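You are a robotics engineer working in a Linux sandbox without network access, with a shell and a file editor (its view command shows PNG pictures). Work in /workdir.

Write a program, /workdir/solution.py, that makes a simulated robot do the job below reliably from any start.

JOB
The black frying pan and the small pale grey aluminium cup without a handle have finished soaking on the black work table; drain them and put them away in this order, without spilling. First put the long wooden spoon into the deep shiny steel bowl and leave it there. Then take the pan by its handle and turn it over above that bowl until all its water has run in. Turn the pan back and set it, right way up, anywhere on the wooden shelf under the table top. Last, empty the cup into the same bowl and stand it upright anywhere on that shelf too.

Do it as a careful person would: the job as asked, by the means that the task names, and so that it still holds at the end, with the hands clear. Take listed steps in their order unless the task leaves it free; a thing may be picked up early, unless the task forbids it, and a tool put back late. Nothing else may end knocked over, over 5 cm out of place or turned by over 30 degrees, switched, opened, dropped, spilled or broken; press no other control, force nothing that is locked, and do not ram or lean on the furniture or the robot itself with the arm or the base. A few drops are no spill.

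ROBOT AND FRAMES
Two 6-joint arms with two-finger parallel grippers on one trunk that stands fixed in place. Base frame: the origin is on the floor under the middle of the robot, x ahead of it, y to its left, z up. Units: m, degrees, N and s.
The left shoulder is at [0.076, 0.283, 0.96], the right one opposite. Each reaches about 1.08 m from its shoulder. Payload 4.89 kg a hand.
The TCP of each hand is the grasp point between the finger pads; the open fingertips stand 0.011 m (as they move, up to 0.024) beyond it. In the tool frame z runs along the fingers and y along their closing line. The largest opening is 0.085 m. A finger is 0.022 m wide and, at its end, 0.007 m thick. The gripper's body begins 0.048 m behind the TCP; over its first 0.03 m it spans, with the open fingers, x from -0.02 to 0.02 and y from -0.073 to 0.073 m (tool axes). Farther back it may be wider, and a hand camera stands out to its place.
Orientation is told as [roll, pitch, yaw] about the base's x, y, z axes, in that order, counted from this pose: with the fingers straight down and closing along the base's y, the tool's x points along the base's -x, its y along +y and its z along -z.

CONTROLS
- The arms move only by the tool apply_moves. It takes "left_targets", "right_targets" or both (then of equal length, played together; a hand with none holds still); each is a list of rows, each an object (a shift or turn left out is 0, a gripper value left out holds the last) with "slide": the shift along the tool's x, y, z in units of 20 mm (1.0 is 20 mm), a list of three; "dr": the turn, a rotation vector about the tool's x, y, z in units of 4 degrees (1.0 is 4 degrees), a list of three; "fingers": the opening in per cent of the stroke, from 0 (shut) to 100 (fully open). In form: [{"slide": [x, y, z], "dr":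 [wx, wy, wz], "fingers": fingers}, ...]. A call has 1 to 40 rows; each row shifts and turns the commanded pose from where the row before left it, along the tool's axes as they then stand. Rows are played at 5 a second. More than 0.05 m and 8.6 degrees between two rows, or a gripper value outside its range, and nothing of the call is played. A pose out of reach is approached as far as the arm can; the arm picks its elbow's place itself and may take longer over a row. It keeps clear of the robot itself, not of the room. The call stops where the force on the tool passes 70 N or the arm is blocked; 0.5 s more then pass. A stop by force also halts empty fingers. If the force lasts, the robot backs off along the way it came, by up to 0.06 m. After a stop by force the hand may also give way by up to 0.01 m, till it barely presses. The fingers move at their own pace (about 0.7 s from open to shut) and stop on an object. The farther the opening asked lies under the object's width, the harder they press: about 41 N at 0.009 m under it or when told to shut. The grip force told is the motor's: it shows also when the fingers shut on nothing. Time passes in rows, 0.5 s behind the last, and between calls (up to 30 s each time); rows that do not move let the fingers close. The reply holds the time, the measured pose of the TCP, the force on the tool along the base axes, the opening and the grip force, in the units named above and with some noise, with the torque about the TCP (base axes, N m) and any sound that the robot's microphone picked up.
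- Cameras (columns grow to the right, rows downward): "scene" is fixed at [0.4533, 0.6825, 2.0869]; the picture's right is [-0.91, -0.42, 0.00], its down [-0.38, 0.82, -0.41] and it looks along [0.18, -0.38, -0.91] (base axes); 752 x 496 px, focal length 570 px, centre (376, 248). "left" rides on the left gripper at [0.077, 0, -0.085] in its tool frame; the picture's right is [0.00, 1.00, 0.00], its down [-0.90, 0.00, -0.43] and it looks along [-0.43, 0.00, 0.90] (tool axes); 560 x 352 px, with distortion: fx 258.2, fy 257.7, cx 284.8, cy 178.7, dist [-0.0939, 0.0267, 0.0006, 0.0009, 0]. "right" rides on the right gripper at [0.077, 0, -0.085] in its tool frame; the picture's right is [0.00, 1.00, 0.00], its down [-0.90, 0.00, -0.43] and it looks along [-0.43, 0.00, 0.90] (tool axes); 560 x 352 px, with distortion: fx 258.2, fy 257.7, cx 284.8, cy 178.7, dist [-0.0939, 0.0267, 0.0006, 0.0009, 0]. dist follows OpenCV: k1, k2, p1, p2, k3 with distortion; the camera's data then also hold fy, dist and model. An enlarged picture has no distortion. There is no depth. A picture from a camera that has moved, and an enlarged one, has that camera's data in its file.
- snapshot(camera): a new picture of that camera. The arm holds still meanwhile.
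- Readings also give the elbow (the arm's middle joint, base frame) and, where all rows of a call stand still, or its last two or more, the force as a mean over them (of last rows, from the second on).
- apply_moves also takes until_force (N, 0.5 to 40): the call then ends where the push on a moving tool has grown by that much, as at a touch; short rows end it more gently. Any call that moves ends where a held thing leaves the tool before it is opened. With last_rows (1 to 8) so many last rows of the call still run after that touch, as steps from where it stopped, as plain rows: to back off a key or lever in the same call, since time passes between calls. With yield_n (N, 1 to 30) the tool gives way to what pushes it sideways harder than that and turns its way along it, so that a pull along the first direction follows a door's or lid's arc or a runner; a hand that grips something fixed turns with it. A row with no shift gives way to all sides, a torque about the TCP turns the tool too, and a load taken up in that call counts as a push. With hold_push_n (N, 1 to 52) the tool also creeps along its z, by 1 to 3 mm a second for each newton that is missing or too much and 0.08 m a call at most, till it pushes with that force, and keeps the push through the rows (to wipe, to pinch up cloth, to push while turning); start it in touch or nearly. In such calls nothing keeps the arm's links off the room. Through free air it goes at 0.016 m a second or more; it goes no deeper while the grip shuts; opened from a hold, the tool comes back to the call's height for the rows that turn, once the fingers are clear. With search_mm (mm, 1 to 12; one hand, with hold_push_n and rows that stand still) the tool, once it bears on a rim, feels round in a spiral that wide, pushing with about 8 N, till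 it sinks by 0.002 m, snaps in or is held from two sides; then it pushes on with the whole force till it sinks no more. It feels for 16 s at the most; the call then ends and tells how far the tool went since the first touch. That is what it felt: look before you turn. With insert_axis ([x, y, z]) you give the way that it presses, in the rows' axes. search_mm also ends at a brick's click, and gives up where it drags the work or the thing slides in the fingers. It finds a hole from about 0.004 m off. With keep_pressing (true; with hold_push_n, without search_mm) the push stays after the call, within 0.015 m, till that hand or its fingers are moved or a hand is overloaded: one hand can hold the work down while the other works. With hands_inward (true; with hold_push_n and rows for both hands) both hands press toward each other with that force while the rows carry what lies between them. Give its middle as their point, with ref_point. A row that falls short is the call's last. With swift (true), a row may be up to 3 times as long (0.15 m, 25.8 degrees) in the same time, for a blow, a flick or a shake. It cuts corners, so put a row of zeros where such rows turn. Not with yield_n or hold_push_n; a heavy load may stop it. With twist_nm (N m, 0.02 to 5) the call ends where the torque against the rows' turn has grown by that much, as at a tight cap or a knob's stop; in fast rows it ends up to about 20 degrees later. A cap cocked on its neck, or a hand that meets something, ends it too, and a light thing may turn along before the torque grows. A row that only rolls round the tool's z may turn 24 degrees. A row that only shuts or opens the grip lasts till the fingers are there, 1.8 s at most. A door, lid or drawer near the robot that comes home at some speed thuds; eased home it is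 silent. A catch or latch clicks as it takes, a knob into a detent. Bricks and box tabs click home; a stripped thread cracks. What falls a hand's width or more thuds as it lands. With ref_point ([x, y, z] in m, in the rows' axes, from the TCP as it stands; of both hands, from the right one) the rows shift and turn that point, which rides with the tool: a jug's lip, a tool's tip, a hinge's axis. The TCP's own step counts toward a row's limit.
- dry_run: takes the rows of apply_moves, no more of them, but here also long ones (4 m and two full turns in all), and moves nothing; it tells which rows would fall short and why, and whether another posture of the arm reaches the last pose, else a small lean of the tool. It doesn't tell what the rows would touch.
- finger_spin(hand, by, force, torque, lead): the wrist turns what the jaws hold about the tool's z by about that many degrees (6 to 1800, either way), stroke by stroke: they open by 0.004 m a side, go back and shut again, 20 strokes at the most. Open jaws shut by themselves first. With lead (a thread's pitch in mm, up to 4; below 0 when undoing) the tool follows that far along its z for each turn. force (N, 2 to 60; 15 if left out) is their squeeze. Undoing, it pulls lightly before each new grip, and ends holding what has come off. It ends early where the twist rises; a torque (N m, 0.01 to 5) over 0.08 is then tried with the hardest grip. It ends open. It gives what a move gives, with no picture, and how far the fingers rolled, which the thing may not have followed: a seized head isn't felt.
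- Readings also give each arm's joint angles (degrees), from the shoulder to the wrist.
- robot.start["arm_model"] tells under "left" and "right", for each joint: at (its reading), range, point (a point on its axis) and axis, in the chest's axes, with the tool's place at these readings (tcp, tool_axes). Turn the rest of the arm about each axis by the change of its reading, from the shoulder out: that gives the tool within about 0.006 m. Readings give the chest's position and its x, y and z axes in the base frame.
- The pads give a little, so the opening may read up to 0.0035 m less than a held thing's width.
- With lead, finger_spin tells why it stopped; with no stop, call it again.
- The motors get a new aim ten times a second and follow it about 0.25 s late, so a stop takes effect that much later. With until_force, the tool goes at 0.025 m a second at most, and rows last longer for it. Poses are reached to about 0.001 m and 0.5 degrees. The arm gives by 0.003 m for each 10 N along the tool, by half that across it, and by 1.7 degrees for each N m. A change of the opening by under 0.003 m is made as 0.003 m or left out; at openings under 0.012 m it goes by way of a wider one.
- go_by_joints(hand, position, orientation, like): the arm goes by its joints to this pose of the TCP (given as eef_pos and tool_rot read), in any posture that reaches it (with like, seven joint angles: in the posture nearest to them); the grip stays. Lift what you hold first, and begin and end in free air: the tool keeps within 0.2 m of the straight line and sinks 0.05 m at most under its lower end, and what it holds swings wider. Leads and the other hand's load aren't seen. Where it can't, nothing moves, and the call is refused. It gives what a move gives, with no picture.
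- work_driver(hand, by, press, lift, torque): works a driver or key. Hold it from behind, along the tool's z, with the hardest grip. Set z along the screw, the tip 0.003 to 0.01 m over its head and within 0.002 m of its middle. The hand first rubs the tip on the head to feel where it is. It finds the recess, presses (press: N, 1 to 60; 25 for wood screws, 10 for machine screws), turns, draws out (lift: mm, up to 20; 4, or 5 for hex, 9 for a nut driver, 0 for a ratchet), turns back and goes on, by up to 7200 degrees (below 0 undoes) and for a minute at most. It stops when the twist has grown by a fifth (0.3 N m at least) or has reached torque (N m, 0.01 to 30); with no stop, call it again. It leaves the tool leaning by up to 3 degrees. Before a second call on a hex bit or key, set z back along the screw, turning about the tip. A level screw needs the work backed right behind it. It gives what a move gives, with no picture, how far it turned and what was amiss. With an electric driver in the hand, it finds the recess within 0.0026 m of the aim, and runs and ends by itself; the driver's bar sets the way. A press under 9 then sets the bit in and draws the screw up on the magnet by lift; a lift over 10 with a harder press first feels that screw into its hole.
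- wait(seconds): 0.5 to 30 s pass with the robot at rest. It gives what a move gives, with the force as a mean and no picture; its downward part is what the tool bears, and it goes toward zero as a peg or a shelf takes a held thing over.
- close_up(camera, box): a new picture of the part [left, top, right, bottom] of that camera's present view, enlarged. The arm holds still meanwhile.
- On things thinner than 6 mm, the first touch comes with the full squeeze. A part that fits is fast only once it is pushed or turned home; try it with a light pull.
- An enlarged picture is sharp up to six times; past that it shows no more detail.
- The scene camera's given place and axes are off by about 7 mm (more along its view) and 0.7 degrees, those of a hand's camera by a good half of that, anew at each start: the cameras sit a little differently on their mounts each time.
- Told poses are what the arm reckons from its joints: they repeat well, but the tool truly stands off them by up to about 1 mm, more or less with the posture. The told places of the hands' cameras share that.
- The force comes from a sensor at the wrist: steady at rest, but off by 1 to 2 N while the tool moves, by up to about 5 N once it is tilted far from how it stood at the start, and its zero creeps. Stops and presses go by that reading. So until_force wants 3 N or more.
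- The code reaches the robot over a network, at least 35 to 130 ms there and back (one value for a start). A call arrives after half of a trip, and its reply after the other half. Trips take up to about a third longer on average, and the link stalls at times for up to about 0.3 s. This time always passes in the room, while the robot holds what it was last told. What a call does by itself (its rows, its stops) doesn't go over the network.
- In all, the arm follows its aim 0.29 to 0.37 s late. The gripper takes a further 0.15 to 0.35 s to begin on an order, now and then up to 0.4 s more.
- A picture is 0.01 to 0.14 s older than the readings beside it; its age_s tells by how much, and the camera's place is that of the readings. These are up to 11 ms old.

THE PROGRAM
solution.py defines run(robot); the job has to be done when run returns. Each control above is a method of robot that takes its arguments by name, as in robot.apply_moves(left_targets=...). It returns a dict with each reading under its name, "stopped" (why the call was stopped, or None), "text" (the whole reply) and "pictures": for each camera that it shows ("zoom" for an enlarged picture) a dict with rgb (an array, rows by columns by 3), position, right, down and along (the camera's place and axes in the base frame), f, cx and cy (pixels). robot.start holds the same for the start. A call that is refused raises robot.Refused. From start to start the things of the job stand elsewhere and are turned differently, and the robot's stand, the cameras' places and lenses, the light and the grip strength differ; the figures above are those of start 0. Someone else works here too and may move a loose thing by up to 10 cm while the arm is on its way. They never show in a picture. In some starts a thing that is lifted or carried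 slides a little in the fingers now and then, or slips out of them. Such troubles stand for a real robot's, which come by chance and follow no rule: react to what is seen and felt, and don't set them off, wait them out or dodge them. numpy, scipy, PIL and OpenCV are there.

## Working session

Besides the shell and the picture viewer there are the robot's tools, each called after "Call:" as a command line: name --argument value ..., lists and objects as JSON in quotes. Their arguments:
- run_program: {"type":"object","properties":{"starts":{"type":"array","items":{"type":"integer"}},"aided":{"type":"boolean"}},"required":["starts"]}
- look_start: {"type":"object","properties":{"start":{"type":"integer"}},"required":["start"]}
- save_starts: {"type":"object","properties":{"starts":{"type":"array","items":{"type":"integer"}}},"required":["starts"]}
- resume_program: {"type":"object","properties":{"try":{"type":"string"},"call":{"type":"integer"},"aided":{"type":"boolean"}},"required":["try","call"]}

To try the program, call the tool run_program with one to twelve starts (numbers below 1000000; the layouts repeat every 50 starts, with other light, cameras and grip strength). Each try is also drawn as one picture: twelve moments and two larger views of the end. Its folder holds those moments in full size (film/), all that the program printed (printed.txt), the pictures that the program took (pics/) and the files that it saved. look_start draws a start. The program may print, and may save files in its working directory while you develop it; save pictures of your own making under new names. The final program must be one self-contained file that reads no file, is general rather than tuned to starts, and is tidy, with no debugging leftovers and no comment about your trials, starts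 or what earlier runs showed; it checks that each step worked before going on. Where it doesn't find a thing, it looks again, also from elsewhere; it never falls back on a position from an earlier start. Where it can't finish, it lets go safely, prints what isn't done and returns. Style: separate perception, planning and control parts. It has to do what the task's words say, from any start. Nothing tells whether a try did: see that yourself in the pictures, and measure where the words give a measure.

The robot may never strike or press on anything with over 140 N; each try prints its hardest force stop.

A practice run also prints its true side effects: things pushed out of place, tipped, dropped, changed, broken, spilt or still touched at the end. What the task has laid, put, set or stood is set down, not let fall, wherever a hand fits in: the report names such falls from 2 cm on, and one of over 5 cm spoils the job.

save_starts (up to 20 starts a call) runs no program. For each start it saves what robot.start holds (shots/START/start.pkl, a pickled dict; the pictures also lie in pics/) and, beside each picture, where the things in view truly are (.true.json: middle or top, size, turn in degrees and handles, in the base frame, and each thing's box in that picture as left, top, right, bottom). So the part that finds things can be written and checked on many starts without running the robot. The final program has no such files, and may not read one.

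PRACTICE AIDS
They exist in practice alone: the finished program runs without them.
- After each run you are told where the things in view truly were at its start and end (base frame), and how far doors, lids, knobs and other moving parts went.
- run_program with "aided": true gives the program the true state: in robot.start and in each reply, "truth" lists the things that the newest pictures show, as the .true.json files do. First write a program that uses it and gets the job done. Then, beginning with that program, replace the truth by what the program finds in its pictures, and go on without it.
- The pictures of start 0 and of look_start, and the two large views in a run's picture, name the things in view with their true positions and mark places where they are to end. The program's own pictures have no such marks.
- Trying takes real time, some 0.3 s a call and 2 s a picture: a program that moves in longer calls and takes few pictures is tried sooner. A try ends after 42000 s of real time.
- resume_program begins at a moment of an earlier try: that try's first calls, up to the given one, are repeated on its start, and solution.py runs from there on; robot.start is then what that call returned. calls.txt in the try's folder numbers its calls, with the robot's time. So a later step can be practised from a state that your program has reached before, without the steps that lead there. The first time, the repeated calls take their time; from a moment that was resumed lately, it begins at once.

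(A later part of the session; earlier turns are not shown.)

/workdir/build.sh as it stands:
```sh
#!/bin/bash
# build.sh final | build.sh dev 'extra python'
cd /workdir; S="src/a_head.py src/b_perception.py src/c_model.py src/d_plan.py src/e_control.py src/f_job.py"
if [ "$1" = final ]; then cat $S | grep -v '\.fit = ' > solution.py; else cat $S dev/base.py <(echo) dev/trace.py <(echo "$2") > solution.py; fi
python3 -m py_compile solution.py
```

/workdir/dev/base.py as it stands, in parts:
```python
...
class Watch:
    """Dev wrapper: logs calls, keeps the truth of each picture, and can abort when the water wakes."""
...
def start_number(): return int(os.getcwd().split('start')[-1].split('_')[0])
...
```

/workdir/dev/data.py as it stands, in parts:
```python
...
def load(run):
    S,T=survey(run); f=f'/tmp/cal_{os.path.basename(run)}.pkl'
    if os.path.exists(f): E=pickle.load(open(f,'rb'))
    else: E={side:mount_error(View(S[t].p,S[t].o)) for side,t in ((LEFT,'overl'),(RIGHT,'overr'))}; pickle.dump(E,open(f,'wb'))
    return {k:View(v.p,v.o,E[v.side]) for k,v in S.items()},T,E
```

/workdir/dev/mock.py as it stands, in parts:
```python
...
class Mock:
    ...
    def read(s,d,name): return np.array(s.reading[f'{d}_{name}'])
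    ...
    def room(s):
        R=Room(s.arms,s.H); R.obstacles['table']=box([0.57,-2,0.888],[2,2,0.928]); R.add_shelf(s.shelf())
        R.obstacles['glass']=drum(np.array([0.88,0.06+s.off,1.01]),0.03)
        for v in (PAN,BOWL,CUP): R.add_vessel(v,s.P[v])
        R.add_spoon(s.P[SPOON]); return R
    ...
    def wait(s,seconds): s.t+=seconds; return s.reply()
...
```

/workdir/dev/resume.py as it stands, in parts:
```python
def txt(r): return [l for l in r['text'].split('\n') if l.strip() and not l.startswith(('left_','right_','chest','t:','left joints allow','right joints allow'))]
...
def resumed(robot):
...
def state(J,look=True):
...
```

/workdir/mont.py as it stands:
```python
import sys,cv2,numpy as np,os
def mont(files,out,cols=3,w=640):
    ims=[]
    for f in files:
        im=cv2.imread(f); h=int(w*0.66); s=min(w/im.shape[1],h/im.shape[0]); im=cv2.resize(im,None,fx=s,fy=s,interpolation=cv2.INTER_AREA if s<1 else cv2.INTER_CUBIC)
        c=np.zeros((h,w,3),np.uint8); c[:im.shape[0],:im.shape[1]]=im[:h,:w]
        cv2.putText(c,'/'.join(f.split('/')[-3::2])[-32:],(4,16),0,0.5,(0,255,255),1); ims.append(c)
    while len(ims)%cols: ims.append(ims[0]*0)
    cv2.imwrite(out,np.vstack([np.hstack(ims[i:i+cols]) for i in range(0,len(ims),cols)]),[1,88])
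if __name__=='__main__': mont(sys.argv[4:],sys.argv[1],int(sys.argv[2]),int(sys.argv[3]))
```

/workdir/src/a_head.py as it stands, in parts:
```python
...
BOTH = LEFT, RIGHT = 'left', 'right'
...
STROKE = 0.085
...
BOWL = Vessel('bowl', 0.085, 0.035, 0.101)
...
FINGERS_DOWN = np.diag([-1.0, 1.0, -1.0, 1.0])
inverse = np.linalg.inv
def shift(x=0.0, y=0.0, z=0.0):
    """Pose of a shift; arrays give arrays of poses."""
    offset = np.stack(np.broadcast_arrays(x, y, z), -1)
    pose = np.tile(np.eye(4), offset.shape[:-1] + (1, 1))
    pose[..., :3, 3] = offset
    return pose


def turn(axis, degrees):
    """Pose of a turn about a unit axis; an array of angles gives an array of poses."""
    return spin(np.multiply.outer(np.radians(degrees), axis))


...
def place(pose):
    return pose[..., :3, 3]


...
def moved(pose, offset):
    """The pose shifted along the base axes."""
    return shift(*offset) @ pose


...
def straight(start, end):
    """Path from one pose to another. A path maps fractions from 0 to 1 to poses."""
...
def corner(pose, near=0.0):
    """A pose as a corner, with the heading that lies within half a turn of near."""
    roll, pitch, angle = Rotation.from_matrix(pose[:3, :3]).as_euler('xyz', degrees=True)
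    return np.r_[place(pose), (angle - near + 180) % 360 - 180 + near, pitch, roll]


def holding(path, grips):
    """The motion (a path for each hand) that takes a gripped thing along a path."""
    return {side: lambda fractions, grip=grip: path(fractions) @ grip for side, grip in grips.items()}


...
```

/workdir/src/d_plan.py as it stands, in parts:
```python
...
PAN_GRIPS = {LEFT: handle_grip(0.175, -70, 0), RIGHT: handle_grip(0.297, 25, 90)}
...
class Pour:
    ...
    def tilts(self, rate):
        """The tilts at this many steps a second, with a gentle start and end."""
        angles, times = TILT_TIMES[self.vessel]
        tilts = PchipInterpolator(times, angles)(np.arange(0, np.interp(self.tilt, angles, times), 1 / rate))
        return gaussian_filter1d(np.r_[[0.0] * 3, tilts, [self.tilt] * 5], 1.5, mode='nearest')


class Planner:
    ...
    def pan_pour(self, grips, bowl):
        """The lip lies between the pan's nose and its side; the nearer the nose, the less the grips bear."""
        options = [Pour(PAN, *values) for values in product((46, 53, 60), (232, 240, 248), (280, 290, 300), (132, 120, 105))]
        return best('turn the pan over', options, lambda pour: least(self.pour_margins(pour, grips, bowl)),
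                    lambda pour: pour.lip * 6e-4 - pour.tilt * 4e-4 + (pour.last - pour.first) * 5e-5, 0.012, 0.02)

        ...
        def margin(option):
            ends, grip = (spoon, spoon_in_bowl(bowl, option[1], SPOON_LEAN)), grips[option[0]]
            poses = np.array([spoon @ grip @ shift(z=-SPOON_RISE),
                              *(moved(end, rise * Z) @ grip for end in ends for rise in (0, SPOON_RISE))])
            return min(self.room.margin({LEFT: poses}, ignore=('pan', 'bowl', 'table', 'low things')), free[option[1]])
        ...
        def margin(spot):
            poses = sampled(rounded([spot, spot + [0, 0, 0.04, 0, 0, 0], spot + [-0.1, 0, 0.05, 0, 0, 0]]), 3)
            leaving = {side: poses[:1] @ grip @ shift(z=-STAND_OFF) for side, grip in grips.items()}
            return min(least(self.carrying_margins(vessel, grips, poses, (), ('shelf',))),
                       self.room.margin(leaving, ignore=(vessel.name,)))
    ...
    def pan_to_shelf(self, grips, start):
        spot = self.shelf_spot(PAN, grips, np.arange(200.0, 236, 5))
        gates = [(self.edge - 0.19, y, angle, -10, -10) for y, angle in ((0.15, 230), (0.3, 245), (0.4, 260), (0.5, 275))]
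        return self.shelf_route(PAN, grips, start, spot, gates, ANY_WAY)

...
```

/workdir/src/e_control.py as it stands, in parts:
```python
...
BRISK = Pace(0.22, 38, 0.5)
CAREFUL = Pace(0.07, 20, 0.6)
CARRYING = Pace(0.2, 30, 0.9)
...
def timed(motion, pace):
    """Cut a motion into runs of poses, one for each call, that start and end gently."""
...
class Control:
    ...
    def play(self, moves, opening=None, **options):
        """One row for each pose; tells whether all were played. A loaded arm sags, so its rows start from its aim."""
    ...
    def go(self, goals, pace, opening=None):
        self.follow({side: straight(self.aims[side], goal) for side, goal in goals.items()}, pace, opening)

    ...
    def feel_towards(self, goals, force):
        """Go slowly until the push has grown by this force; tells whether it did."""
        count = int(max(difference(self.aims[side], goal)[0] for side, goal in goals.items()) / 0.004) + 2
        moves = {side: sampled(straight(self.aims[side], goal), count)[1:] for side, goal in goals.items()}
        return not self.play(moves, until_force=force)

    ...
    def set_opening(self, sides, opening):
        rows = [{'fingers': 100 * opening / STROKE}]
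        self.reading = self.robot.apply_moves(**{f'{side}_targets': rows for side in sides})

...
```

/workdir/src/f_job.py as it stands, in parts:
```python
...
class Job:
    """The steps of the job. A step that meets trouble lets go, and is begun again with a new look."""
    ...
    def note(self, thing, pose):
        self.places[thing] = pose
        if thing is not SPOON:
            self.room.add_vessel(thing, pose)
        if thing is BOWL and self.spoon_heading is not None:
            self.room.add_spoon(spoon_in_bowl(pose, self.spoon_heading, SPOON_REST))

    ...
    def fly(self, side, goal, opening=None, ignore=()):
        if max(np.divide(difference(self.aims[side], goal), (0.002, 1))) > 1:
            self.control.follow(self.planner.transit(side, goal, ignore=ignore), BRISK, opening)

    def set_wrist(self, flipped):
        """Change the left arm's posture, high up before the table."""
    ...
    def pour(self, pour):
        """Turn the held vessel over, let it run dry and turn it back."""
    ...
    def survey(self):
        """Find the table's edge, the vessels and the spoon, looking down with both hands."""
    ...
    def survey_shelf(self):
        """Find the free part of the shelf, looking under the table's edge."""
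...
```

Call:
resume_program --try "027_start53" --call 69 --aided true

```text
start 53: the program ran to its end; ended at 196 s after 4 calls; force stops 0; side effects: frying pan is still touched; picture: runs/029_start53/film.png
truly, at the start (base frame, m): wooden spoon middle [0.731, 0.5, 0.984], turned -90.0 degrees; deep steel bowl middle [0.717, 0.196, 0.978], turned 155.0 degrees; frying pan middle [0.818, 0.5, 0.971], turned 0.0 degrees; aluminium cup middle [0.657, -0.13, 0.968], turned 71.0 degrees
truly, at the end (base frame, m): wooden spoon middle [0.748, 0.264, 1.031], turned -115.0 degrees; deep steel bowl middle [0.717, 0.196, 0.978], turned 156.0 degrees; frying pan middle [0.764, 0.241, 0.496], turned -144.0 degrees; aluminium cup middle [0.657, -0.13, 0.968], turned 71.0 degrees
truly, parts that move: cherry stoner plunger slides from 0 (shut) to 22 (open) mm: -0 at the start, -0 to -0 on the way, -0 at the end; press lever turns from 0 (shut) to 62 (open) degrees: 0 at the start, 0 to 0 on the way, 0 at the end; nutcracker lever turns from 0 (shut) to 80 (open) degrees: 0 at the start, 0 to 0 on the way, 0 at the end
t: 193.7
left_eef_pos: [0.6903, 0.1887, 0.5149]
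left_tool_rot: [85.4, -12.2, -128.4]
left_wrist_force: [1.8, 1.4, -1.0]
left_wrist_torque: [-0.16, 0.96, -0.06]
left_opening: 0.0218
left_grasp_force: 34.0
left_joint angles: [-7.3, 81.2, 0.0, 95.6, 80.3, -43.4, 97.5]
left_elbow: [0.478, 0.467, 1.0252]
right_eef_pos: [0.5845, 0.1182, 0.5416]
right_tool_rot: [-0.1, -53.2, 30.8]
right_wrist_force: [-3.0, 0.1, -0.2]
right_wrist_torque: [-0.09, -0.16, -0.05]
right_opening: 0.0
right_grasp_force: 25.7
right_joint angles: [37.1, 85.6, 0.0, 84.7, 223.3, 95.1, 3.8]
right_elbow: [0.394, -0.1589, 0.9931]
left joints allow a turn about the tool's z of: [270.0, -70.0]
right joints allow a turn about the tool's z of: [170.0, -170.0]
chest position: [-0.0, -0.0, 0.96]
chest axes: [[1.0, 0.0, -0.0001], [0.0, 1.0, 0.0], [0.0001, 0.0, 1.0]]
stopped in row 23 (right hand): the held thing left the tool; the commanded pose is now the measured one
   left F [1.8, 1.4, -1.0] T [-0.16, 0.96, -0.06] o21.8 g34 [-7, 81, 0, 96, 80, -43, 98] off aim [0. 0.]
   right F [-3.0, 0.1, -0.2] T [-0.09, -0.16, -0.05] o0.0 g26 [37, 86, 0, 85, 223, 95, 4] off aim [0. 0.]
   pan c[0.764, 0.241, 0.496] yaw-144.0 tilt9 z[0.415, 0.576] h[[0.638, 0.151, 0.54]]
   in left [[-2, -11, -11], [-6, 1, 9]]
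   in right [[-4, -14, -12], [-9, -1, 12]]
  #3 wait t=195.7 real=89/2.0 | l F[1.0, 0.7, -2.2] T[-0.26, 1.0, -0.1] o21.8 
   left F [1.0, 0.7, -2.2] T [-0.26, 1.0, -0.1] o21.8 g34 [-7, 81, 0, 96, 81, -44, 98] off aim [0.    0.224]
   right F [-2.5, 0.4, 0.5] T [-0.11, -0.12, -0.03] o0.0 g25 [37, 86, 0, 85, 223, 95, 4] off aim [0.  0.1]
```

Call:
resume_program --try "027_start71" --call 70 --aided true

```text
start 71: the program ran to its end; ended at 186 s after 6 calls; force stops 0; side effects: frying pan is still touched; picture: runs/030_start71/film.png
truly, at the start (base frame, m): wooden spoon middle [0.731, 0.5, 0.984], turned -90.0 degrees; deep steel bowl middle [0.672, 0.233, 0.978], turned -10.0 degrees; frying pan middle [0.818, 0.5, 0.971], turned 0.0 degrees; aluminium cup middle [0.629, -0.188, 0.968], turned -2.0 degrees
truly, at the end (base frame, m): wooden spoon middle [0.721, 0.285, 1.033], turned -137.0 degrees; deep steel bowl middle [0.672, 0.232, 0.978], turned -10.0 degrees; frying pan middle [0.76, 0.235, 0.511], turned -137.0 degrees; aluminium cup middle [0.629, -0.188, 0.968], turned -2.0 degrees
truly, parts that move: cherry stoner plunger slides from 0 (shut) to 22 (open) mm: -0 at the start, -0 to -0 on the way, -0 at the end; nutcracker lever turns from 0 (shut) to 80 (open) degrees: 0 at the start, 0 to 0 on the way, 0 at the end
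t: 173.5
left_eef_pos: [0.6596, -0.0644, 1.1458]
left_tool_rot: [86.4, -10.3, -91.8]
left_wrist_force: [1.1, -9.8, -16.3]
left_wrist_torque: [-0.42, -0.04, 0.3]
left_opening: 0.0187
left_grasp_force: 41.8
left_joint angles: [39.9, 28.3, 0.0, 72.5, 6.3, -127.3, 103.1]
left_elbow: [0.21, 0.286, 1.3339]
right_eef_pos: [0.6189, -0.1773, 1.1739]
right_tool_rot: [-3.1, -55.6, 72.6]
right_wrist_force: [1.6, 7.5, 5.5]
right_wrist_torque: [0.38, 0.29, 0.68]
right_opening: 0.0304
right_grasp_force: 41.9
right_joint angles: [-9.3, -0.3, 0.0, 105.7, 122.1, 36.0, -71.7]
right_elbow: [0.0589, -0.4131, 1.3851]
left joints allow a turn about the tool's z of: [270.0, -70.0]
right joints allow a turn about the tool's z of: [240.0, -100.0]
chest position: [0.0002, -0.0001, 0.9601]
chest axes: [[1.0, 0.0, -0.0002], [0.0, 1.0, 0.0], [0.0002, 0.0, 1.0]]
   left F [1.1, -9.8, -16.3] T [-0.42, -0.04, 0.3] o18.7 g42 [40, 28, 0, 72, 6, -127, 103] off aim [0. 0.]
   right F [1.6, 7.5, 5.5] T [0.38, 0.29, 0.68] o30.4 g42 [-9, 0, 0, 106, 122, 36, -72] off aim [0. 0.]
   pan c[0.689, 0.025, 1.14] yaw-109.0 tilt2 z[1.091, 1.189] h[[0.637, -0.126, 1.161]]
   in left [[-5, -11, -1], [-5, -2, 2]]
   in right [[1, -4, -9], [0, -1, -2]]
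[38]
  #3 apply t=186.0 real=480/12.5 | l F[-2.0, -17.2, -14.6] T[-0.22, 0.24, 0.58] o18.7 
12.5 []
   left F [-2.0, -17.2, -14.6] T [-0.22, 0.24, 0.58] o18.7 g42 [-3, 81, 0, 97, 82, -52, 98] off aim [0.008 0.307]
   right F [1.9, 15.6, 4.4] T [0.33, 0.18, 1.19] o31.7 g42 [31, 86, 0, 87, 228, 84, -6] off aim [0.006 1.741]
   pan c[0.76, 0.235, 0.511] yaw-137.0 tilt2 z[0.462, 0.561] h[[0.643, 0.127, 0.534]]
   in left [[-4, -17, 0], [-5, 4, 1]]
   in right [[-3, -13, -3], [-4, -2, 3]]
left nearest row 35 [[-3.0, 81.0, 98.0, 84.0, -51.0, 98.0], [-3.0, 82.0, 96.0, 83.0, -52.0, 98.0]]
right nearest row 37 [[32.0, 86.0, 87.0, 228.0, 87.0, -4.0], [32.0, 86.0, 87.0, 228.0, 87.0, -4.0]]
```

```bash
cd /workdir; ls runs/029_start53/pics runs/030_start71/pics; python3 mont.py v/a.jpg 2 700 $(ls runs/029_start53/pics/*.png | tail -3) $(ls runs/029_start53/film/* | tail -1)
```

```text
runs/029_start53/pics:
094_left.json
094_left.png
095_right.json
095_right.png
097_zoom.json
097_zoom.png

runs/030_start71/pics:
095_left.json
095_left.png
096_right.json
096_right.png
099_left.json
099_left.png
100_right.json
100_right.png
101_zoom.json
101_zoom.png
```

View /workdir/v/a.jpg

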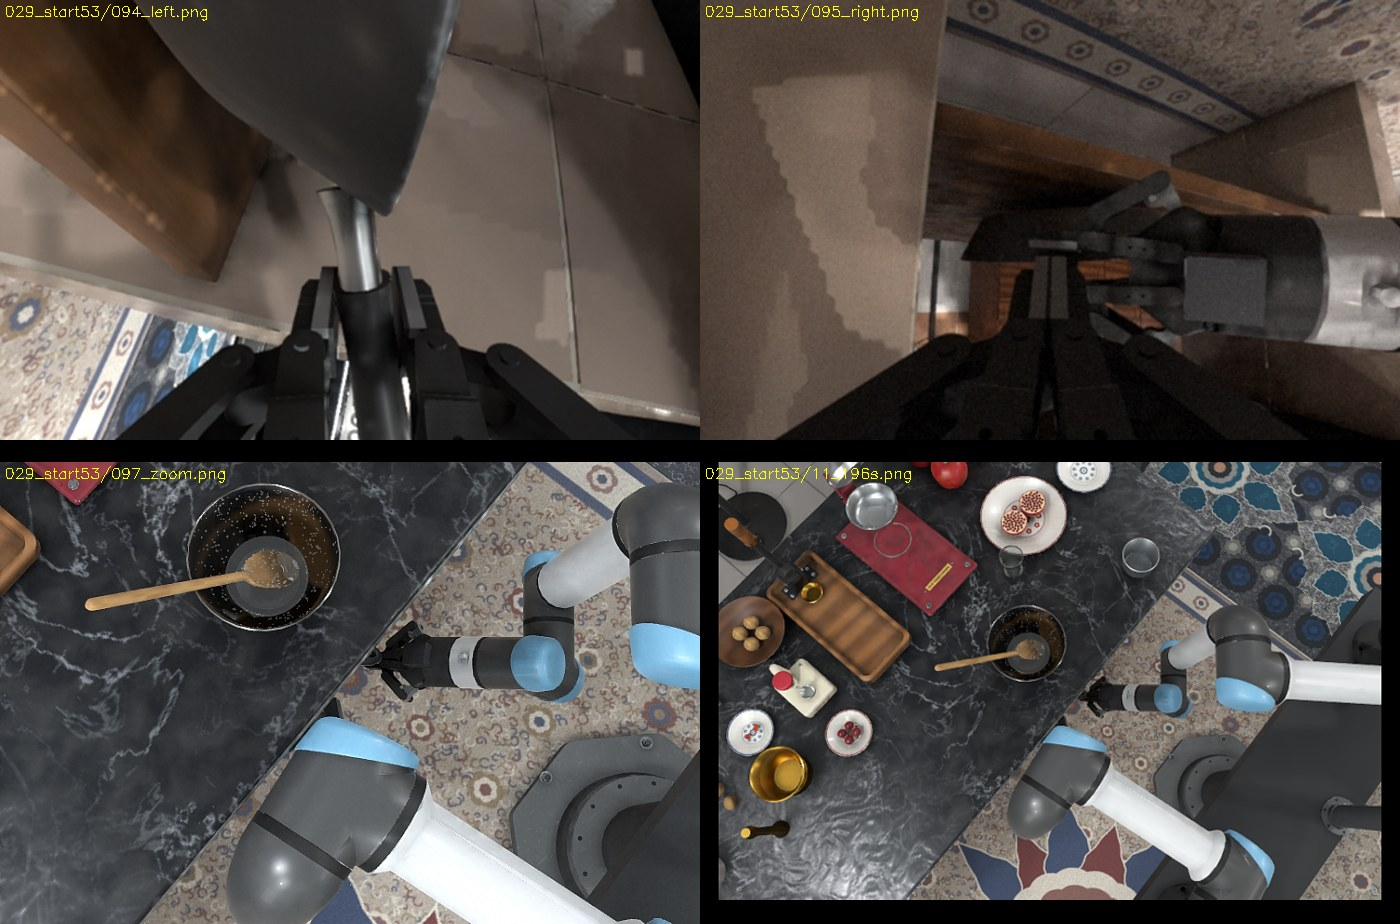

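```bash
cd /workdir; cat dev/load.py; cat > /tmp/c.py <<'EOF'
exec(open('/workdir/dev/load.py').read())
import pickle
S=pickle.load(open('/workdir/dev/state_71.pkl','rb'))
def P(p,r):
    pose=shift(*p); pose[:3,:3]=Rotation.from_euler('xyz',r,degrees=True).as_matrix(); return pose@FINGERS_DOWN
m={LEFT:P([0.6596,-0.0644,1.1458],[86.4,-10.3,-91.8]),RIGHT:P([0.6189,-0.1773,1.1739],[-3.1,-55.6,72.6])}
for d in BOTH:
    a=S['start']@S['grips'][d]
    print(d,(place(m[d])-place(a))*1000,np.degrees(Rotation.from_matrix(m[d][:3,:3]@a[:3,:3].T).as_rotvec()))
print(corner(S['start']))
EOF
python3 /tmp/c.py; OMP_NUM_THREADS=1 python3 dev/replay.py runs/027_start71 | cut -c1-200
```

```text
import json,glob,pickle,sys,os,time
for f in ('a_head','b_perception','c_model','d_plan'): exec(open(f'/workdir/src/{f}.py').read())
from PIL import Image
np.set_printoptions(suppress=True,precision=3,linewidth=220)
def pic(path):
    j=json.load(open(path[:-4]+'.json')); j={k:(np.array(v) if isinstance(v,list) else v) for k,v in j.items()}
    j['rgb']=np.array(Image.open(path).convert('RGB')); return j
left [ 1.529 -1.529 -0.43 ] [ 0.95  -0.577 -0.106]
right [ 3.044  2.599 -0.915] [ 1.837 -2.579  2.081]
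[   0.729    0.099    1.145 -112.       0.       0.   ]
runs/027_start71
[38] edge 0.5665533584669344 0.7118742623449656 0.09767095089235978
   ('left', 'joints') [84 79 73 68 67 69 77 57 43 41 41 41 43 51 68 76 69 62 61]
   ('left', 'itself') [64 61 57 53 51 52 60 64 54 66 73 82 86 82 69 63 63 65 66]
   ('left', 'stand') [105 105 105 105 105 105 105 105 105 105  88  51  38  67 105 105 105 105 105]
   ('right', 'joints') [58 61 65 70 74 78 81 82 82 81 85 91 80 80 93 82 63 55 54]
   ('right', 'itself') [57 58 59 60 62 63 64 65 65 64 66 58 48 45 53 58 58 55 54]
[[ 720  109 1145  249    0    0   40   27   74    5 -128  105   -8   -1  105  120   39  -68]
 [ 677  159 1142  252   -2   -2   39   21   82    4 -131  107   -3   -2  104  119   41  -66]
 [ 618  226 1138  257   -3   -3   38   13   91    2 -134  111    5   -2  103  119   43  -62]
 [ 559  293 1131  261   -5   -5   37    5   99   -1 -136  115   13    0  100  120   45  -57]
 [ 502  358 1121  265   -7   -7   34   -3  107   -4 -137  119   21    3   97  120   47  -53]
 [ 445  422 1105  270   -8   -8   30  -12  115   -8 -135  122   29    8   92  121   49  -48]
 [ 393  482 1074  273  -10  -10   22  -22  125   -9 -131  122   36   14   89  124   51  -44]
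 [ 376  500 1003  274  -10  -10   19  -22  136    1 -129  122   38   18   94  133   51  -43]
 [ 385  502  924  275  -11  -11   18  -13  142   17 -128  122   37   24   97  141   51  -45]
 [ 416  494  853  275  -11  -11   16    3  143   33 -126  123   35   30   97  145   50  -47]
 [ 479  449  805  265  -10  -10   17   16  143   50 -118  117   32   32  109  165   52  -39]
 [ 538  400  777  253   -8   -8   15   25  143   63 -106  111   30   34  119  186   57  -28]
 [ 593  354  754  241   -6   -7   11   33  142   73  -91  105   31   39  124  204   64  -17]
 [ 650  312  723  230   -4   -5    4   43  138   81  -74  101   34   47  124  218   75   -7]
 [ 707  287  668  220   -2   -3   -3   56  130   88  -56   98   38   60  116  226   88    1]
 [ 738  299  603  217   -1   -1   -8   68  121   92  -48   97   41   71  105  228   93    4]
 [ 784  294  543  215    0    0   -7   77  108   90  -48   97   39   80   94  227   92    2]
 [ 828  269  516  215    0    0   -3   81   98   84  -51   98   34   84   89  227   89   -1]
 [ 837  263  513  215    0    0   -3   82   96   83  -52   98   33   85   88  226   88   -1]]
fastest joint/row [array([3.5, 8. , 6.5, 8.5, 8.5, 3. ]), array([ 4. ,  6. ,  6. , 10.5,  6. ,  5.5])]
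```

```bash
cd /workdir; cat > dev/x11.py <<'EOF'
def run(robot):
    J,P,C=resumed(robot); S=pickle.load(open(f'/workdir/dev/state_{start_number()}.pkl','rb'))
    before={d:C.pose(d) for d in BOTH}
    C.set_opening(BOTH,0.085); C.wait(0.5); state(J,False)
    now={d:C.pose(d) for d in BOTH}; pickle.dump(now,open('/workdir/dev/cmd_71.pkl','wb'))
    for d in BOTH:
        for n,a in (('plan',S['start']@S['grips'][d]),('before',before[d])):
            print(d,n,(place(now[d])-place(a))*1000,np.degrees(Rotation.from_matrix(now[d][:3,:3]@a[:3,:3].T).as_rotvec()))
    print('relative',corner(PAN_GRIPS[LEFT]@inverse(now[LEFT])@now[RIGHT]@inverse(PAN_GRIPS[RIGHT])))
EOF
./build.sh dev "$(cat dev/resume.py dev/x11.py)"
```

```text
(no output)
```

Call:
resume_program --try "027_start71" --call 70 --aided true

```text
start 71: the program ran to its end; ended at 177 s after 2 calls; force stops 0; side effects: rack bowl tipped; juice glass tipped; spilled 59 ml or g; juice glass was pushed out of place; rack bowl was pushed out of place; frying pan is still touched; picture: runs/031_start71/film.png
truly, at the start (base frame, m): wooden spoon middle [0.731, 0.5, 0.984], turned -90.0 degrees; deep steel bowl middle [0.672, 0.233, 0.978], turned -10.0 degrees; frying pan middle [0.818, 0.5, 0.971], turned 0.0 degrees; aluminium cup middle [0.629, -0.188, 0.968], turned -2.0 degrees
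truly, at the end (base frame, m): wooden spoon middle [0.796, 0.201, 0.972], turned 150.0 degrees; deep steel bowl middle [0.695, 0.242, 0.992], turned -14.0 degrees; frying pan middle [0.711, 0.022, 1.051], turned -129.0 degrees; aluminium cup middle [0.629, -0.188, 0.968], turned -2.0 degrees; pomegranate half middle [0.95, -0.094, 0.947], turned -90.0 degrees; pomegranate half middle [0.95, -0.026, 0.947], turned -90.0 degrees; pomegranate plate middle [0.95, -0.06, 0.939], turned -90.0 degrees; side plate middle [0.92, -0.255, 0.937], turned -90.0 degrees; tea glass middle [0.99, 0.082, 0.953], turned 91.0 degrees
  #1 apply t=175.9 real=120/2.4 | l F[0.1, -5.1, -4.1] T[0.03, -0.07, 0.59] o85.3 
   left F [-0.1, -5.2, -4.0] T [0.02, -0.07, 0.57] o85.3 g0 [40, 28, 0, 73, 7, -127, 103] off aim [0.001 0.412]
   right F [2.6, 1.3, -1.2] T [0.05, 0.14, 0.17] o85.3 g0 [-9, 0, 0, 106, 122, 37, -72] off aim [0.    0.224]
left plan [ 2.529  0.071 -0.23 ] [ 0.438 -0.954 -0.127]
left before [ 0.   0.3 -0.6] [-0.012 -0.393 -0.125]
right plan [ 2.644  1.699 -2.215] [ 1.379 -2.368  1.97 ]
right before [-0.1  0.3  0. ] [-0.173  0.115  0.082]
relative [-0.002 -0.01   0.007  2.107  1.399  0.969]
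```

```bash
cd /workdir; cat > dev/x12.py <<'EOF'
def run(robot):
    global W
    W=Watch(robot,False); J=Job(W); C=J.control; P=J.planner
    def err(tag,d=RIGHT):
        a,m=C.aims[d],C.pose(d)
        print(tag,((place(m)-place(a))*1000).round(1),np.degrees(Rotation.from_matrix(m[:3,:3]@a[:3,:3].T).as_rotvec()).round(2),'F',C.read(d,'wrist_force'),'T',C.read(d,'wrist_torque'),txt(C.reading))
    C.loaded=BOTH
    home=shift(0.45,-0.3,1.3)@FINGERS_DOWN
    C.go({RIGHT:home},BRISK); err('home')
    for k,(p,r) in enumerate((((0.6,-0.2,1.3),turn(Z,60)@turn(Y,-55)),((0.6,-0.3,1.45),turn(Z,60)@turn(X,70)@turn(Y,-55)),((0.6,-0.2,1.3),turn(Z,60)@turn(Y,-55)),((0.45,-0.3,0.95),turn(Z,20)@turn(Y,-55)),((0.45,-0.3,1.3),np.eye(4)))):
        C.go({RIGHT:shift(*p)@r@FINGERS_DOWN},CARRYING); err(f'move{k}')
    C.wait(1); err('wait')
    over=shift(0.62,-0.36,0.98)@turn(X,12)@FINGERS_DOWN
    C.go({RIGHT:over},BRISK); err('over')
    z=0.955
    while abs(C.read(RIGHT,'wrist_force')[2])<14 and z>0.93:
        C.go({RIGHT:moved(over,(z-0.98)*Z)},CAREFUL); err(f'z{z:.3f}'); z-=0.003
    for k in range(3): C.play({RIGHT:np.array([C.aims[RIGHT]]*2)}); err('zero rows')
    C.wait(1); err('wait')
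    C.play({LEFT:np.array([C.aims[LEFT]]*2)}); err('left only')
    C.go({RIGHT:moved(C.aims[RIGHT],0.004*X)},CAREFUL); err('aside')
    C.go({RIGHT:over},CAREFUL); err('up')
    C.go({RIGHT:moved(over,(z+0.003-0.98)*Z)},CAREFUL); err('down')
    C.set_opening([RIGHT],0.08); err('fingers')
    C.go({RIGHT:over},CAREFUL); err('up')
    C.feel_towards({RIGHT:moved(over,0.04*Z)},6); err('feel')
    C.go({RIGHT:home},BRISK); err('home')
    for f in (True,False,True):
        J.set_wrist(f); err('wrist',LEFT)
        C.go({LEFT:moved(C.aims[LEFT],[0,0.3,0.1])},BRISK); err('aside',LEFT)
_sw=Job.set_wrist
def sw(s,f): s.planner.edge=0.57; _sw(s,f)
Job.set_wrist=sw
EOF
./build.sh dev "$(cat dev/resume.py dev/x12.py)"
```

```text
(no output)
```

Call:
run_program --starts '[0]' --aided true

```text
start 0: the program crashed; ended at 19 s after 5 calls; force stops 0; side effects: none; picture: runs/032_start0/film.png
truly, at the start (base frame, m): wooden spoon middle [0.731, 0.5, 0.984], turned -90.0 degrees; deep steel bowl middle [0.679, 0.142, 0.978], turned 111.0 degrees; frying pan middle [0.818, 0.5, 0.971], turned 0.0 degrees; aluminium cup middle [0.671, -0.114, 0.968], turned -49.0 degrees
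truly, at the end (base frame, m): wooden spoon middle [0.731, 0.5, 0.984], turned -90.0 degrees; deep steel bowl middle [0.679, 0.142, 0.978], turned 111.0 degrees; frying pan middle [0.818, 0.5, 0.971], turned 0.0 degrees; work table shelf top [1.0, 0.59, 0.425], turned -90.0 degrees; aluminium cup middle [0.671, -0.114, 0.968], turned -49.0 degrees
home [-0.8 -0.7 -0.4] [-0.   0.1  0. ] F [0.2 0.5 0.7] T [-0.08  0.05  0.  ] []
move0 [-0.4  0.1  0.3] [-0.2   0.05  0.02] F [-0.4  0.   0.1] T [-0.11 -0.07 -0.05] []
move1 [ 0.1 -0.2 -0.8] [ 0.08  0.08 -0.07] F [-2.  -0.7  2. ] T [-0.44 -0.1  -0.27] []
move2 [-0.2 -0.2 -0.4] [-0.06  0.1   0.08] F [-0.7  0.3  1.2] T [-0.23 -0.02 -0.08] []
SHORT right [0.043 4.35 ] ["right hand out of reach, approached as far as the arm can: row 12 (row 12: the arm would meet the robot's body; short by 0.011 m and 1.0 degrees)", "right joints allow a turn about the tool's z of: [200.0, -140.0]"]
  row 11 15 [[-6.6, -11.5, 0.0, 79.9, 68.4, 90.0, -6.6], [-23.1, -17.1, 0.0, 159.2, 186.1, 52.7, -31.9]] [[-24.0, -16.0, 161.0, 189.0, 53.0, -32.0], [-25.0, -11.0, 164.0, 198.0, 54.0, -31.0], [-25.0, -8.0, 165.0, 203.0, 54.0, -30.0]] {'joints': [0.007, 0.0, -0.003], 'itself': [0.018, 0.001, -0.007]}
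Traceback (most recent call last):
  File "solution.py", line 1782, in run
    C.go({RIGHT:shift(*p)@r@FINGERS_DOWN},CARRYING); err(f'move{k}')
    ~~~~^^^^^^^^^^^^^^^^^^^^^^^^^^^^^^^^^^^^^^^^^^^
  File "solution.py", line 1157, in go
    self.follow({side: straight(self.aims[side], goal) for side, goal in goals.items()}, pace, opening)
    ~~~~~~~~~~~^^^^^^^^^^^^^^^^^^^^^^^^^^^^^^^^^^^^^^^^^^^^^^^^^^^^^^^^^^^^^^^^^^^^^^^^^^^^^^^^^^^^^^^^
  File "solution.py", line 1154, in follow
    self.play_all(moves, opening)
    ~~~~~~~~~~~~~^^^^^^^^^^^^^^^^
  File "solution.py", line 1150, in play_all
    raise Trouble(f'the {side} arm fell short of its goal')
<run_path>.Trouble: the right arm fell short of its goal
```

```bash
cd /workdir; sed -i 's/((0.45,-0.3,0.95),turn(Z,20)@turn(Y,-55))/((0.7,-0.6,1.2),turn(Z,20)@turn(Y,-55))/' dev/x12.py; ./build.sh dev "$(cat dev/resume.py dev/x12.py)"
```

```text
(no output)
```

Call:
run_program --starts '[0]' --aided true

```text
start 0: the program crashed; ended at 69 s after 32 calls; force stops 0; side effects: none; picture: runs/033_start0/film.png
truly, at the start (base frame, m): wooden spoon middle [0.731, 0.5, 0.984], turned -90.0 degrees; deep steel bowl middle [0.679, 0.142, 0.978], turned 111.0 degrees; frying pan middle [0.818, 0.5, 0.971], turned 0.0 degrees; aluminium cup middle [0.671, -0.114, 0.968], turned -49.0 degrees
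truly, at the end (base frame, m): wooden spoon middle [0.731, 0.5, 0.984], turned -90.0 degrees; deep steel bowl middle [0.679, 0.142, 0.978], turned 111.0 degrees; frying pan middle [0.818, 0.5, 0.971], turned 0.0 degrees; aluminium cup middle [0.671, -0.114, 0.968], turned -49.0 degrees
.02 -0.03  0.01] []
zero rows [-0.9  0.6 -0.9] [ 0.1 -0.  -0. ] F [ 0.1 -0.1  0.7] T [-0.01  0.01  0.02] []
zero rows [-0.9  0.6 -0.9] [ 0.1 -0.  -0. ] F [-0.1  0.5  0.7] T [-0.11 -0.02  0.01] []
wait [-0.9  0.6 -0.9] [ 0.1 -0.  -0. ] F [-0.6  0.6  0.7] T [-0.13 -0.09  0.  ] []
left only [-0.9  0.6 -0.9] [ 0.1 -0.  -0. ] F [-0.4  0.1  0.5] T [-0.04 -0.07  0.  ] []
aside [-0.7  0.7 -0.5] [ 0.1 -0.  -0. ] F [-0.7  0.   0.5] T [-0.03 -0.11 -0.02] []
up [-0.7  0.4 -0.8] [ 0.1 -0.1  0. ] F [-0.5  0.5  0.2] T [-0.09 -0.08 -0.01] []
down [-0.5  0.6 -1.1] [ 0.1 -0.  -0. ] F [0.2 0.7 0.9] T [-0.14  0.02  0.02] []
fingers [-0.8  1.1  0. ] [ 0.4 -0.  -0. ] F [-1.4  3.2  3.8] T [-0.04 -0.08  0.  ] []
up [-0.9  0.8 -1.2] [ 0.1 -0.  -0. ] F [-0.4  0.6  0.8] T [-0.13 -0.06  0.  ] []
feel [-0.4  1.2 -0.4] [ 0.1 -0.  -0. ] F [-0.4  0.5  0.4] T [-0.1  -0.06 -0.01] []
home [-0.1  1.  -0.4] [ 0.2 -0.1  0. ] F [ 0.   0.2 -0.1] T [-0.01  0.01  0.  ] []
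wrist [0. 0. 0.] [0. 0. 0.] F [-0.9 -2.4 -0.2] T [ 0.17 -0.1   0.29] []
SHORT left [0.063 0.335] ['left hand out of reach, approached as far as the arm can: row 8 (row 8: joint 4 at its end (1 is at the shoulder); short by 0.031 m and 0.0 degrees)', "left joints allow a turn about the tool's z of: [110.0, -230.0]"]
  row 6 10 [[-67.6, 7.8, 0.0, 78.9, -66.6, -16.8, -62.4], [-2.1, -9.6, 0.0, 75.1, 65.5, 89.8, -2.0]] [[-67.0, 7.0, 81.0, -66.0, -17.0, -62.0], [-70.0, 12.0, 75.0, -74.0, -16.0, -69.0], [-71.0, 15.0, 70.0, -79.0, -15.0, -74.0]] {'joints': [0.001, -0.016, -0.027], 'itself': [0.001, -0.003, -0.004]}
Traceback (most recent call last):
  File "solution.py", line 1801, in run
    C.go({LEFT:moved(C.aims[LEFT],[0,0.3,0.1])},BRISK); err('aside',LEFT)
    ~~~~^^^^^^^^^^^^^^^^^^^^^^^^^^^^^^^^^^^^^^^^^^^^^^
  File "solution.py", line 1157, in go
    self.follow({side: straight(self.aims[side], goal) for side, goal in goals.items()}, pace, opening)
    ~~~~~~~~~~~^^^^^^^^^^^^^^^^^^^^^^^^^^^^^^^^^^^^^^^^^^^^^^^^^^^^^^^^^^^^^^^^^^^^^^^^^^^^^^^^^^^^^^^^
  File "solution.py", line 1154, in follow
    self.play_all(moves, opening)
    ~~~~~~~~~~~~~^^^^^^^^^^^^^^^^
  File "solution.py", line 1150, in play_all
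    raise Trouble(f'the {side} arm fell short of its goal')
<run_path>.Trouble: the left arm fell short of its goal
```

```bash
cd /workdir; head -24 runs/033_start0/printed.txt | cut -c1-150; sed -i 's/over=shift(0.62,-0.36,0.98)@turn(X,12)/over=shift(0.63,-0.27,0.98)@turn(X,-12)/; s/\[0,0.3,0.1\]/[0,-0.15,0.05]/' dev/x12.py; ./build.sh dev "$(cat dev/resume.py dev/x12.py)"
```

```text
home [-0.8 -0.6 -0.3] [-0.   0.1  0. ] F [0.1 0.5 0.7] T [-0.07  0.03  0.01] []
move0 [0.  0.  0.1] [-0.03  0.15  0.06] F [-0.8  0.5  0.2] T [-0.16 -0.09 -0.1 ] []
move1 [-0.3  0.1 -0.2] [ 0.08  0.08 -0.17] F [-2.4 -0.3  2. ] T [-0.44 -0.1  -0.33] []
move2 [-0.5  0.3 -0.7] [0.29 0.3  0.17] F [-0.9  0.   1.1] T [-0.21 -0.04 -0.08] []
move3 [ 0.  -0.1 -1. ] [0.13 0.15 0.05] F [ 0.2 -1.2 -1.4] T [ 0.1  -0.17  0.13] []
move4 [-0.1  0.2 -0.5] [ 0.1  0.2 -0. ] F [ 0.7 -0.3  0.4] T [0.04 0.09 0.01] []
wait [ 0.   0.2 -0.5] [ 0.1  0.2 -0. ] F [ 0.8 -0.4  0.5] T [0.07 0.11 0.01] []
over [-1.   0.1 -0.9] [0.1 0.  0. ] F [-0.3  0.4  0.6] T [-0.1  -0.04  0.  ] []
z0.955 [-0.9  0.2 -0.3] [ 0.1 -0.  -0. ] F [-0.2  0.4  1.3] T [-0.12 -0.04  0.01] []
z0.952 [-1.  -0.1 -0.4] [ 0.1 -0.  -0. ] F [0.1 0.9 1.3] T [-0.19  0.    0.01] []
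z0.949 [-0.7  0.3 -0.4] [ 0.1 -0.  -0. ] F [0.1 0.2 0.3] T [-0.06  0.02  0.02] []
z0.946 [-0.8  0.2 -0.5] [ 0.1 -0.  -0. ] F [0.1 0.1 0.9] T [-0.05  0.01  0.01] []
z0.943 [-0.6  0.1 -0.7] [ 0.1 -0.  -0. ] F [0.1 0.3 0.5] T [-0.08  0.    0.02] []
z0.940 [-0.6  0.3 -0.6] [ 0.1 -0.  -0. ] F [-0.2  0.7  1. ] T [-0.16 -0.03  0.01] []
z0.937 [-0.4  0.1 -0.9] [ 0.1 -0.  -0. ] F [0.1 0.3 0.8] T [-0.07  0.01  0.  ] []
z0.934 [-0.8  0.9 -0.5] [ 0.1 -0.  -0. ] F [0.4 0.1 1.3] T [-0.07  0.06  0.02] []
z0.931 [-0.8  0.6 -0.9] [ 0.1 -0.  -0. ] F [0.  0.2 0.3] T [-0.06  0.    0.01] []
zero rows [-0.9  0.6 -0.9] [ 0.1 -0.  -0. ] F [-0.2 -0.1  0.7] T [-0.02 -0.03  0.01] []
zero rows [-0.9  0.6 -0.9] [ 0.1 -0.  -0. ] F [ 0.1 -0.1  0.7] T [-0.01  0.01  0.02] []
zero rows [-0.9  0.6 -0.9] [ 0.1 -0.  -0. ] F [-0.1  0.5  0.7] T [-0.11 -0.02  0.01] []
wait [-0.9  0.6 -0.9] [ 0.1 -0.  -0. ] F [-0.6  0.6  0.7] T [-0.13 -0.09  0.  ] []
left only [-0.9  0.6 -0.9] [ 0.1 -0.  -0. ] F [-0.4  0.1  0.5] T [-0.04 -0.07  0.  ] []
aside [-0.7  0.7 -0.5] [ 0.1 -0.  -0. ] F [-0.7  0.   0.5] T [-0.03 -0.11 -0.02] []
up [-0.7  0.4 -0.8] [ 0.1 -0.1  0. ] F [-0.5  0.5  0.2] T [-0.09 -0.08 -0.01] []
```

Call:
run_program --starts '[0]' --aided true

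```text
start 0: the program ran to its end; ended at 82 s after 36 calls; force stops 0; side effects: none; picture: runs/034_start0/film.png
truly, at the start (base frame, m): wooden spoon middle [0.731, 0.5, 0.984], turned -90.0 degrees; deep steel bowl middle [0.679, 0.142, 0.978], turned 111.0 degrees; frying pan middle [0.818, 0.5, 0.971], turned 0.0 degrees; aluminium cup middle [0.671, -0.114, 0.968], turned -49.0 degrees
truly, at the end (base frame, m): wooden spoon middle [0.731, 0.5, 0.984], turned -90.0 degrees; deep steel bowl middle [0.679, 0.142, 0.978], turned 111.0 degrees; frying pan middle [0.818, 0.5, 0.971], turned 0.0 degrees; aluminium cup middle [0.671, -0.114, 0.968], turned -49.0 degrees
 0.17  0.21] F [-2.7 -0.4  2.1] T [-0.46 -0.12 -0.36] []
move2 [-0.4  0.2 -0.1] [ 0.09 -0.05 -0.1 ] F [-0.8 -0.3  0.6] T [-0.13 -0.07 -0.05] []
move3 [-0.1  0.1 -1.1] [-0.11 -0.04  0.04] F [ 0.2 -1.3 -1.5] T [ 0.12 -0.18  0.14] []
move4 [ 0.1  0.4 -0.3] [ 0.1  0.1 -0. ] F [-0.1 -0.3  0.2] T [ 0.03 -0.02  0.01] []
wait [ 0.   0.3 -0.3] [ 0.1  0.1 -0. ] F [ 0.4 -0.6  0.5] T [0.09 0.05 0.01] []
over [-0.5 -0.1 -0.7] [ 0.1 -0.1 -0.3] F [ 0.8 -0.4  0.3] T [ 0.08  0.12 -0.01] []
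z0.955 [ 0.1  0.2 -0.3] [ 0.2 -0.1 -0.3] F [ 0.4 -0.8  0.4] T [0.15 0.06 0.  ] []
z0.952 [ 0.2  0.1 -0.4] [ 0.2 -0.1 -0.3] F [0.9 0.  0.4] T [ 0.03  0.13 -0.01] []
z0.949 [ 0.   0.2 -0.6] [ 0.2 -0.1 -0.3] F [ 0.9 -0.4  0.4] T [ 0.07  0.14 -0.02] []
z0.946 [0.1 0.8 1.6] [ 0.5 -0.1 -0.2] F [-0.2  1.3  4.8] T [0.23 0.14 0.01] []
z0.943 [-0.1  1.8  3.4] [ 1.  -0.2 -0.3] F [0.5 3.7 8.7] T [ 0.47  0.19 -0.03] []
z0.940 [0.2 3.5 4.7] [ 1.4 -0.2 -0.2] F [-0.1  6.5 12.9] T [ 0.75  0.19 -0.03] []
z0.937 [0.2 3.7 7.3] [ 1.7 -0.3 -0.2] F [-0.6  6.4 16.5] T [ 0.86  0.28 -0.03] []
zero rows [0.2 3.9 7.2] [ 1.7 -0.3 -0.2] F [-0.9  6.2 16.9] T [ 0.91  0.22 -0.01] []
zero rows [0.2 3.9 7.2] [ 1.7 -0.3 -0.2] F [-0.5  6.2 17. ] T [ 0.91  0.28 -0.03] []
zero rows [0.2 3.9 7.2] [ 1.7 -0.3 -0.2] F [-0.7  6.1 16.7] T [ 0.92  0.25 -0.02] []
wait [0.2 3.9 7.2] [ 1.7 -0.3 -0.2] F [-1.   6.1 17. ] T [0.93 0.21 0.01] []
left only [0.2 3.9 7.2] [ 1.7 -0.3 -0.2] F [-0.8  6.1 17. ] T [ 0.93  0.23 -0.01] []
aside [-1.9  3.9  6.8] [1.6  0.01 0.4 ] F [-7.1  6.5 17.8] T [0.86 0.28 0.29] []
up [-0.5  0.1 -0.9] [ 0.   0.  -0.2] F [ 0.5 -0.5 -0.5] T [ 0.07  0.08 -0.01] []
down [-0.2  3.7  7.3] [ 1.6 -0.1  0. ] F [-3.3  6.4 18. ] T [0.99 0.15 0.04] []
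fingers [-0.5  1.5  1.4] [ 0.7 -0.  -0. ] F [0.1 2.3 5.5] T [ 0.3   0.13 -0.03] []
up [-0.5  0.  -1.2] [ 0.2  0.1 -0. ] F [ 0.6 -0.1  0. ] T [ 0.05  0.1  -0.02] []
feel [-0.5  0.  -0.6] [ 0.2  0.1 -0. ] F [ 0.6 -0.1 -0.2] T [ 0.02  0.1  -0.03] []
home [-0.7 -0.3 -0.2] [-0.1  0.1  0.2] F [ 0.6  0.3 -0.1] T [-0.03  0.09  0.  ] []
wrist [0. 0. 0.] [0. 0. 0.] F [-0.5 -1.4  0.2] T [ 0.16 -0.04  0.13] []
aside [ 0.3 -0.1  0.3] [0.03 0.1  0.1 ] F [-0.9 -1.3 -0.3] T [ 0.14 -0.1   0.13] []
wrist [0. 0. 0.] [0. 0. 0.] F [0.1 0.  0.7] T [0.01 0.   0.  ] []
aside [-0.1 -0.4  0.3] [-0.  -0.  -0.1] F [0.1 0.4 0.9] T [-0.06  0.02  0.  ] []
wrist [0. 0. 0.] [0. 0. 0.] F [-0.4 -1.9  0. ] T [ 0.16 -0.07  0.18] []
aside [ 0.   0.1 -0.7] [0.05 0.09 0.1 ] F [-0.3 -1.7 -0.1] T [ 0.16 -0.08  0.15] []
```

```bash
cd /workdir; cat > dev/x13.py <<'EOF'
def run(robot):
    global W
    W=Watch(robot,False); J=Job(W); C=J.control; P=J.planner
    def err(tag,ds=(RIGHT,)):
        out=[]
        for d in ds:
            e=inverse(C.aims[d])@C.pose(d)
            out+=[d[0],(place(e)*1000).round(1),np.degrees(Rotation.from_matrix(e[:3,:3]).as_rotvec()).round(1)]
            if len(ds)==1: out+=['F',(C.read(d,'wrist_force')@C.pose(d)[:3,:3]).round(0),'T',(C.read(d,'wrist_torque')@C.pose(d)[:3,:3]).round(2),C.read(d,'opening')]
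        print(tag,*out,txt(C.reading) or '')
    J.survey(); J.survey_shelf(); 
    if start_number()==0:
        at=shift(P.edge+0.012,-0.22,0.908)@turn(Y,-90)@turn(Z,90)@FINGERS_DOWN
        at=max((at,at@turn(Z,180)),key=lambda a:J.room.margin({RIGHT:np.array([a,a@shift(z=-0.07)])},ignore=('table',)))
        print(J.room.margin({RIGHT:np.array([at,at@shift(z=-0.07)])},ignore=('table',)))
        J.fly(RIGHT,at@shift(z=-0.07),STROKE)
        for name,mis in (('roll',turn(Z,4)),('tip',turn(X,4)),('shift',shift(y=0.003))):
            C.aims[RIGHT]=C.pose(RIGHT); C.loaded=BOTH
            C.go({RIGHT:at@mis},CAREFUL); err(name+' at')
            C.set_opening([RIGHT],0); err('shut'); C.wait(1); err('wait')
            C.go({RIGHT:C.aims[RIGHT]@turn(Z,-2)},CAREFUL); err('turned')
            C.set_opening([RIGHT],STROKE); err('open')
            C.go({RIGHT:at@shift(z=-0.07)},CAREFUL); err('back')
    else:
        J.spoon_heading=50; J.note(BOWL,J.places[BOWL]); bowl=J.places[BOWL]; pour=P.pan_pour(PAN_GRIPS,bowl)
        start=pour.poses(bowl,[0])[0]; J.set_wrist(True)
        for d,g in PAN_GRIPS.items(): J.fly(d,start@g@shift(z=-0.07),0.03)
        C.go({d:start@g for d,g in PAN_GRIPS.items()},CAREFUL); C.loaded=BOTH; C.set_opening([LEFT],0.019); err('start',BOTH)
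        poses=pour.poses(bowl,pour.tilts(5))
        for part in np.array_split(poses,4): C.play({d:part@g for d,g in PAN_GRIPS.items()}); err('pour',BOTH)
        for path in (lambda f:pour.poses(bowl,pour.tilt*(1-f)),straight(start,moved(start,0.04*Z)),P.pan_to_shelf(PAN_GRIPS,moved(start,0.04*Z))):
            for m in timed(holding(path,PAN_GRIPS),CARRYING): C.play(m); err('carry',BOTH)
EOF
./build.sh dev "$(cat dev/resume.py dev/x13.py)"
```

```text
(no output)
```

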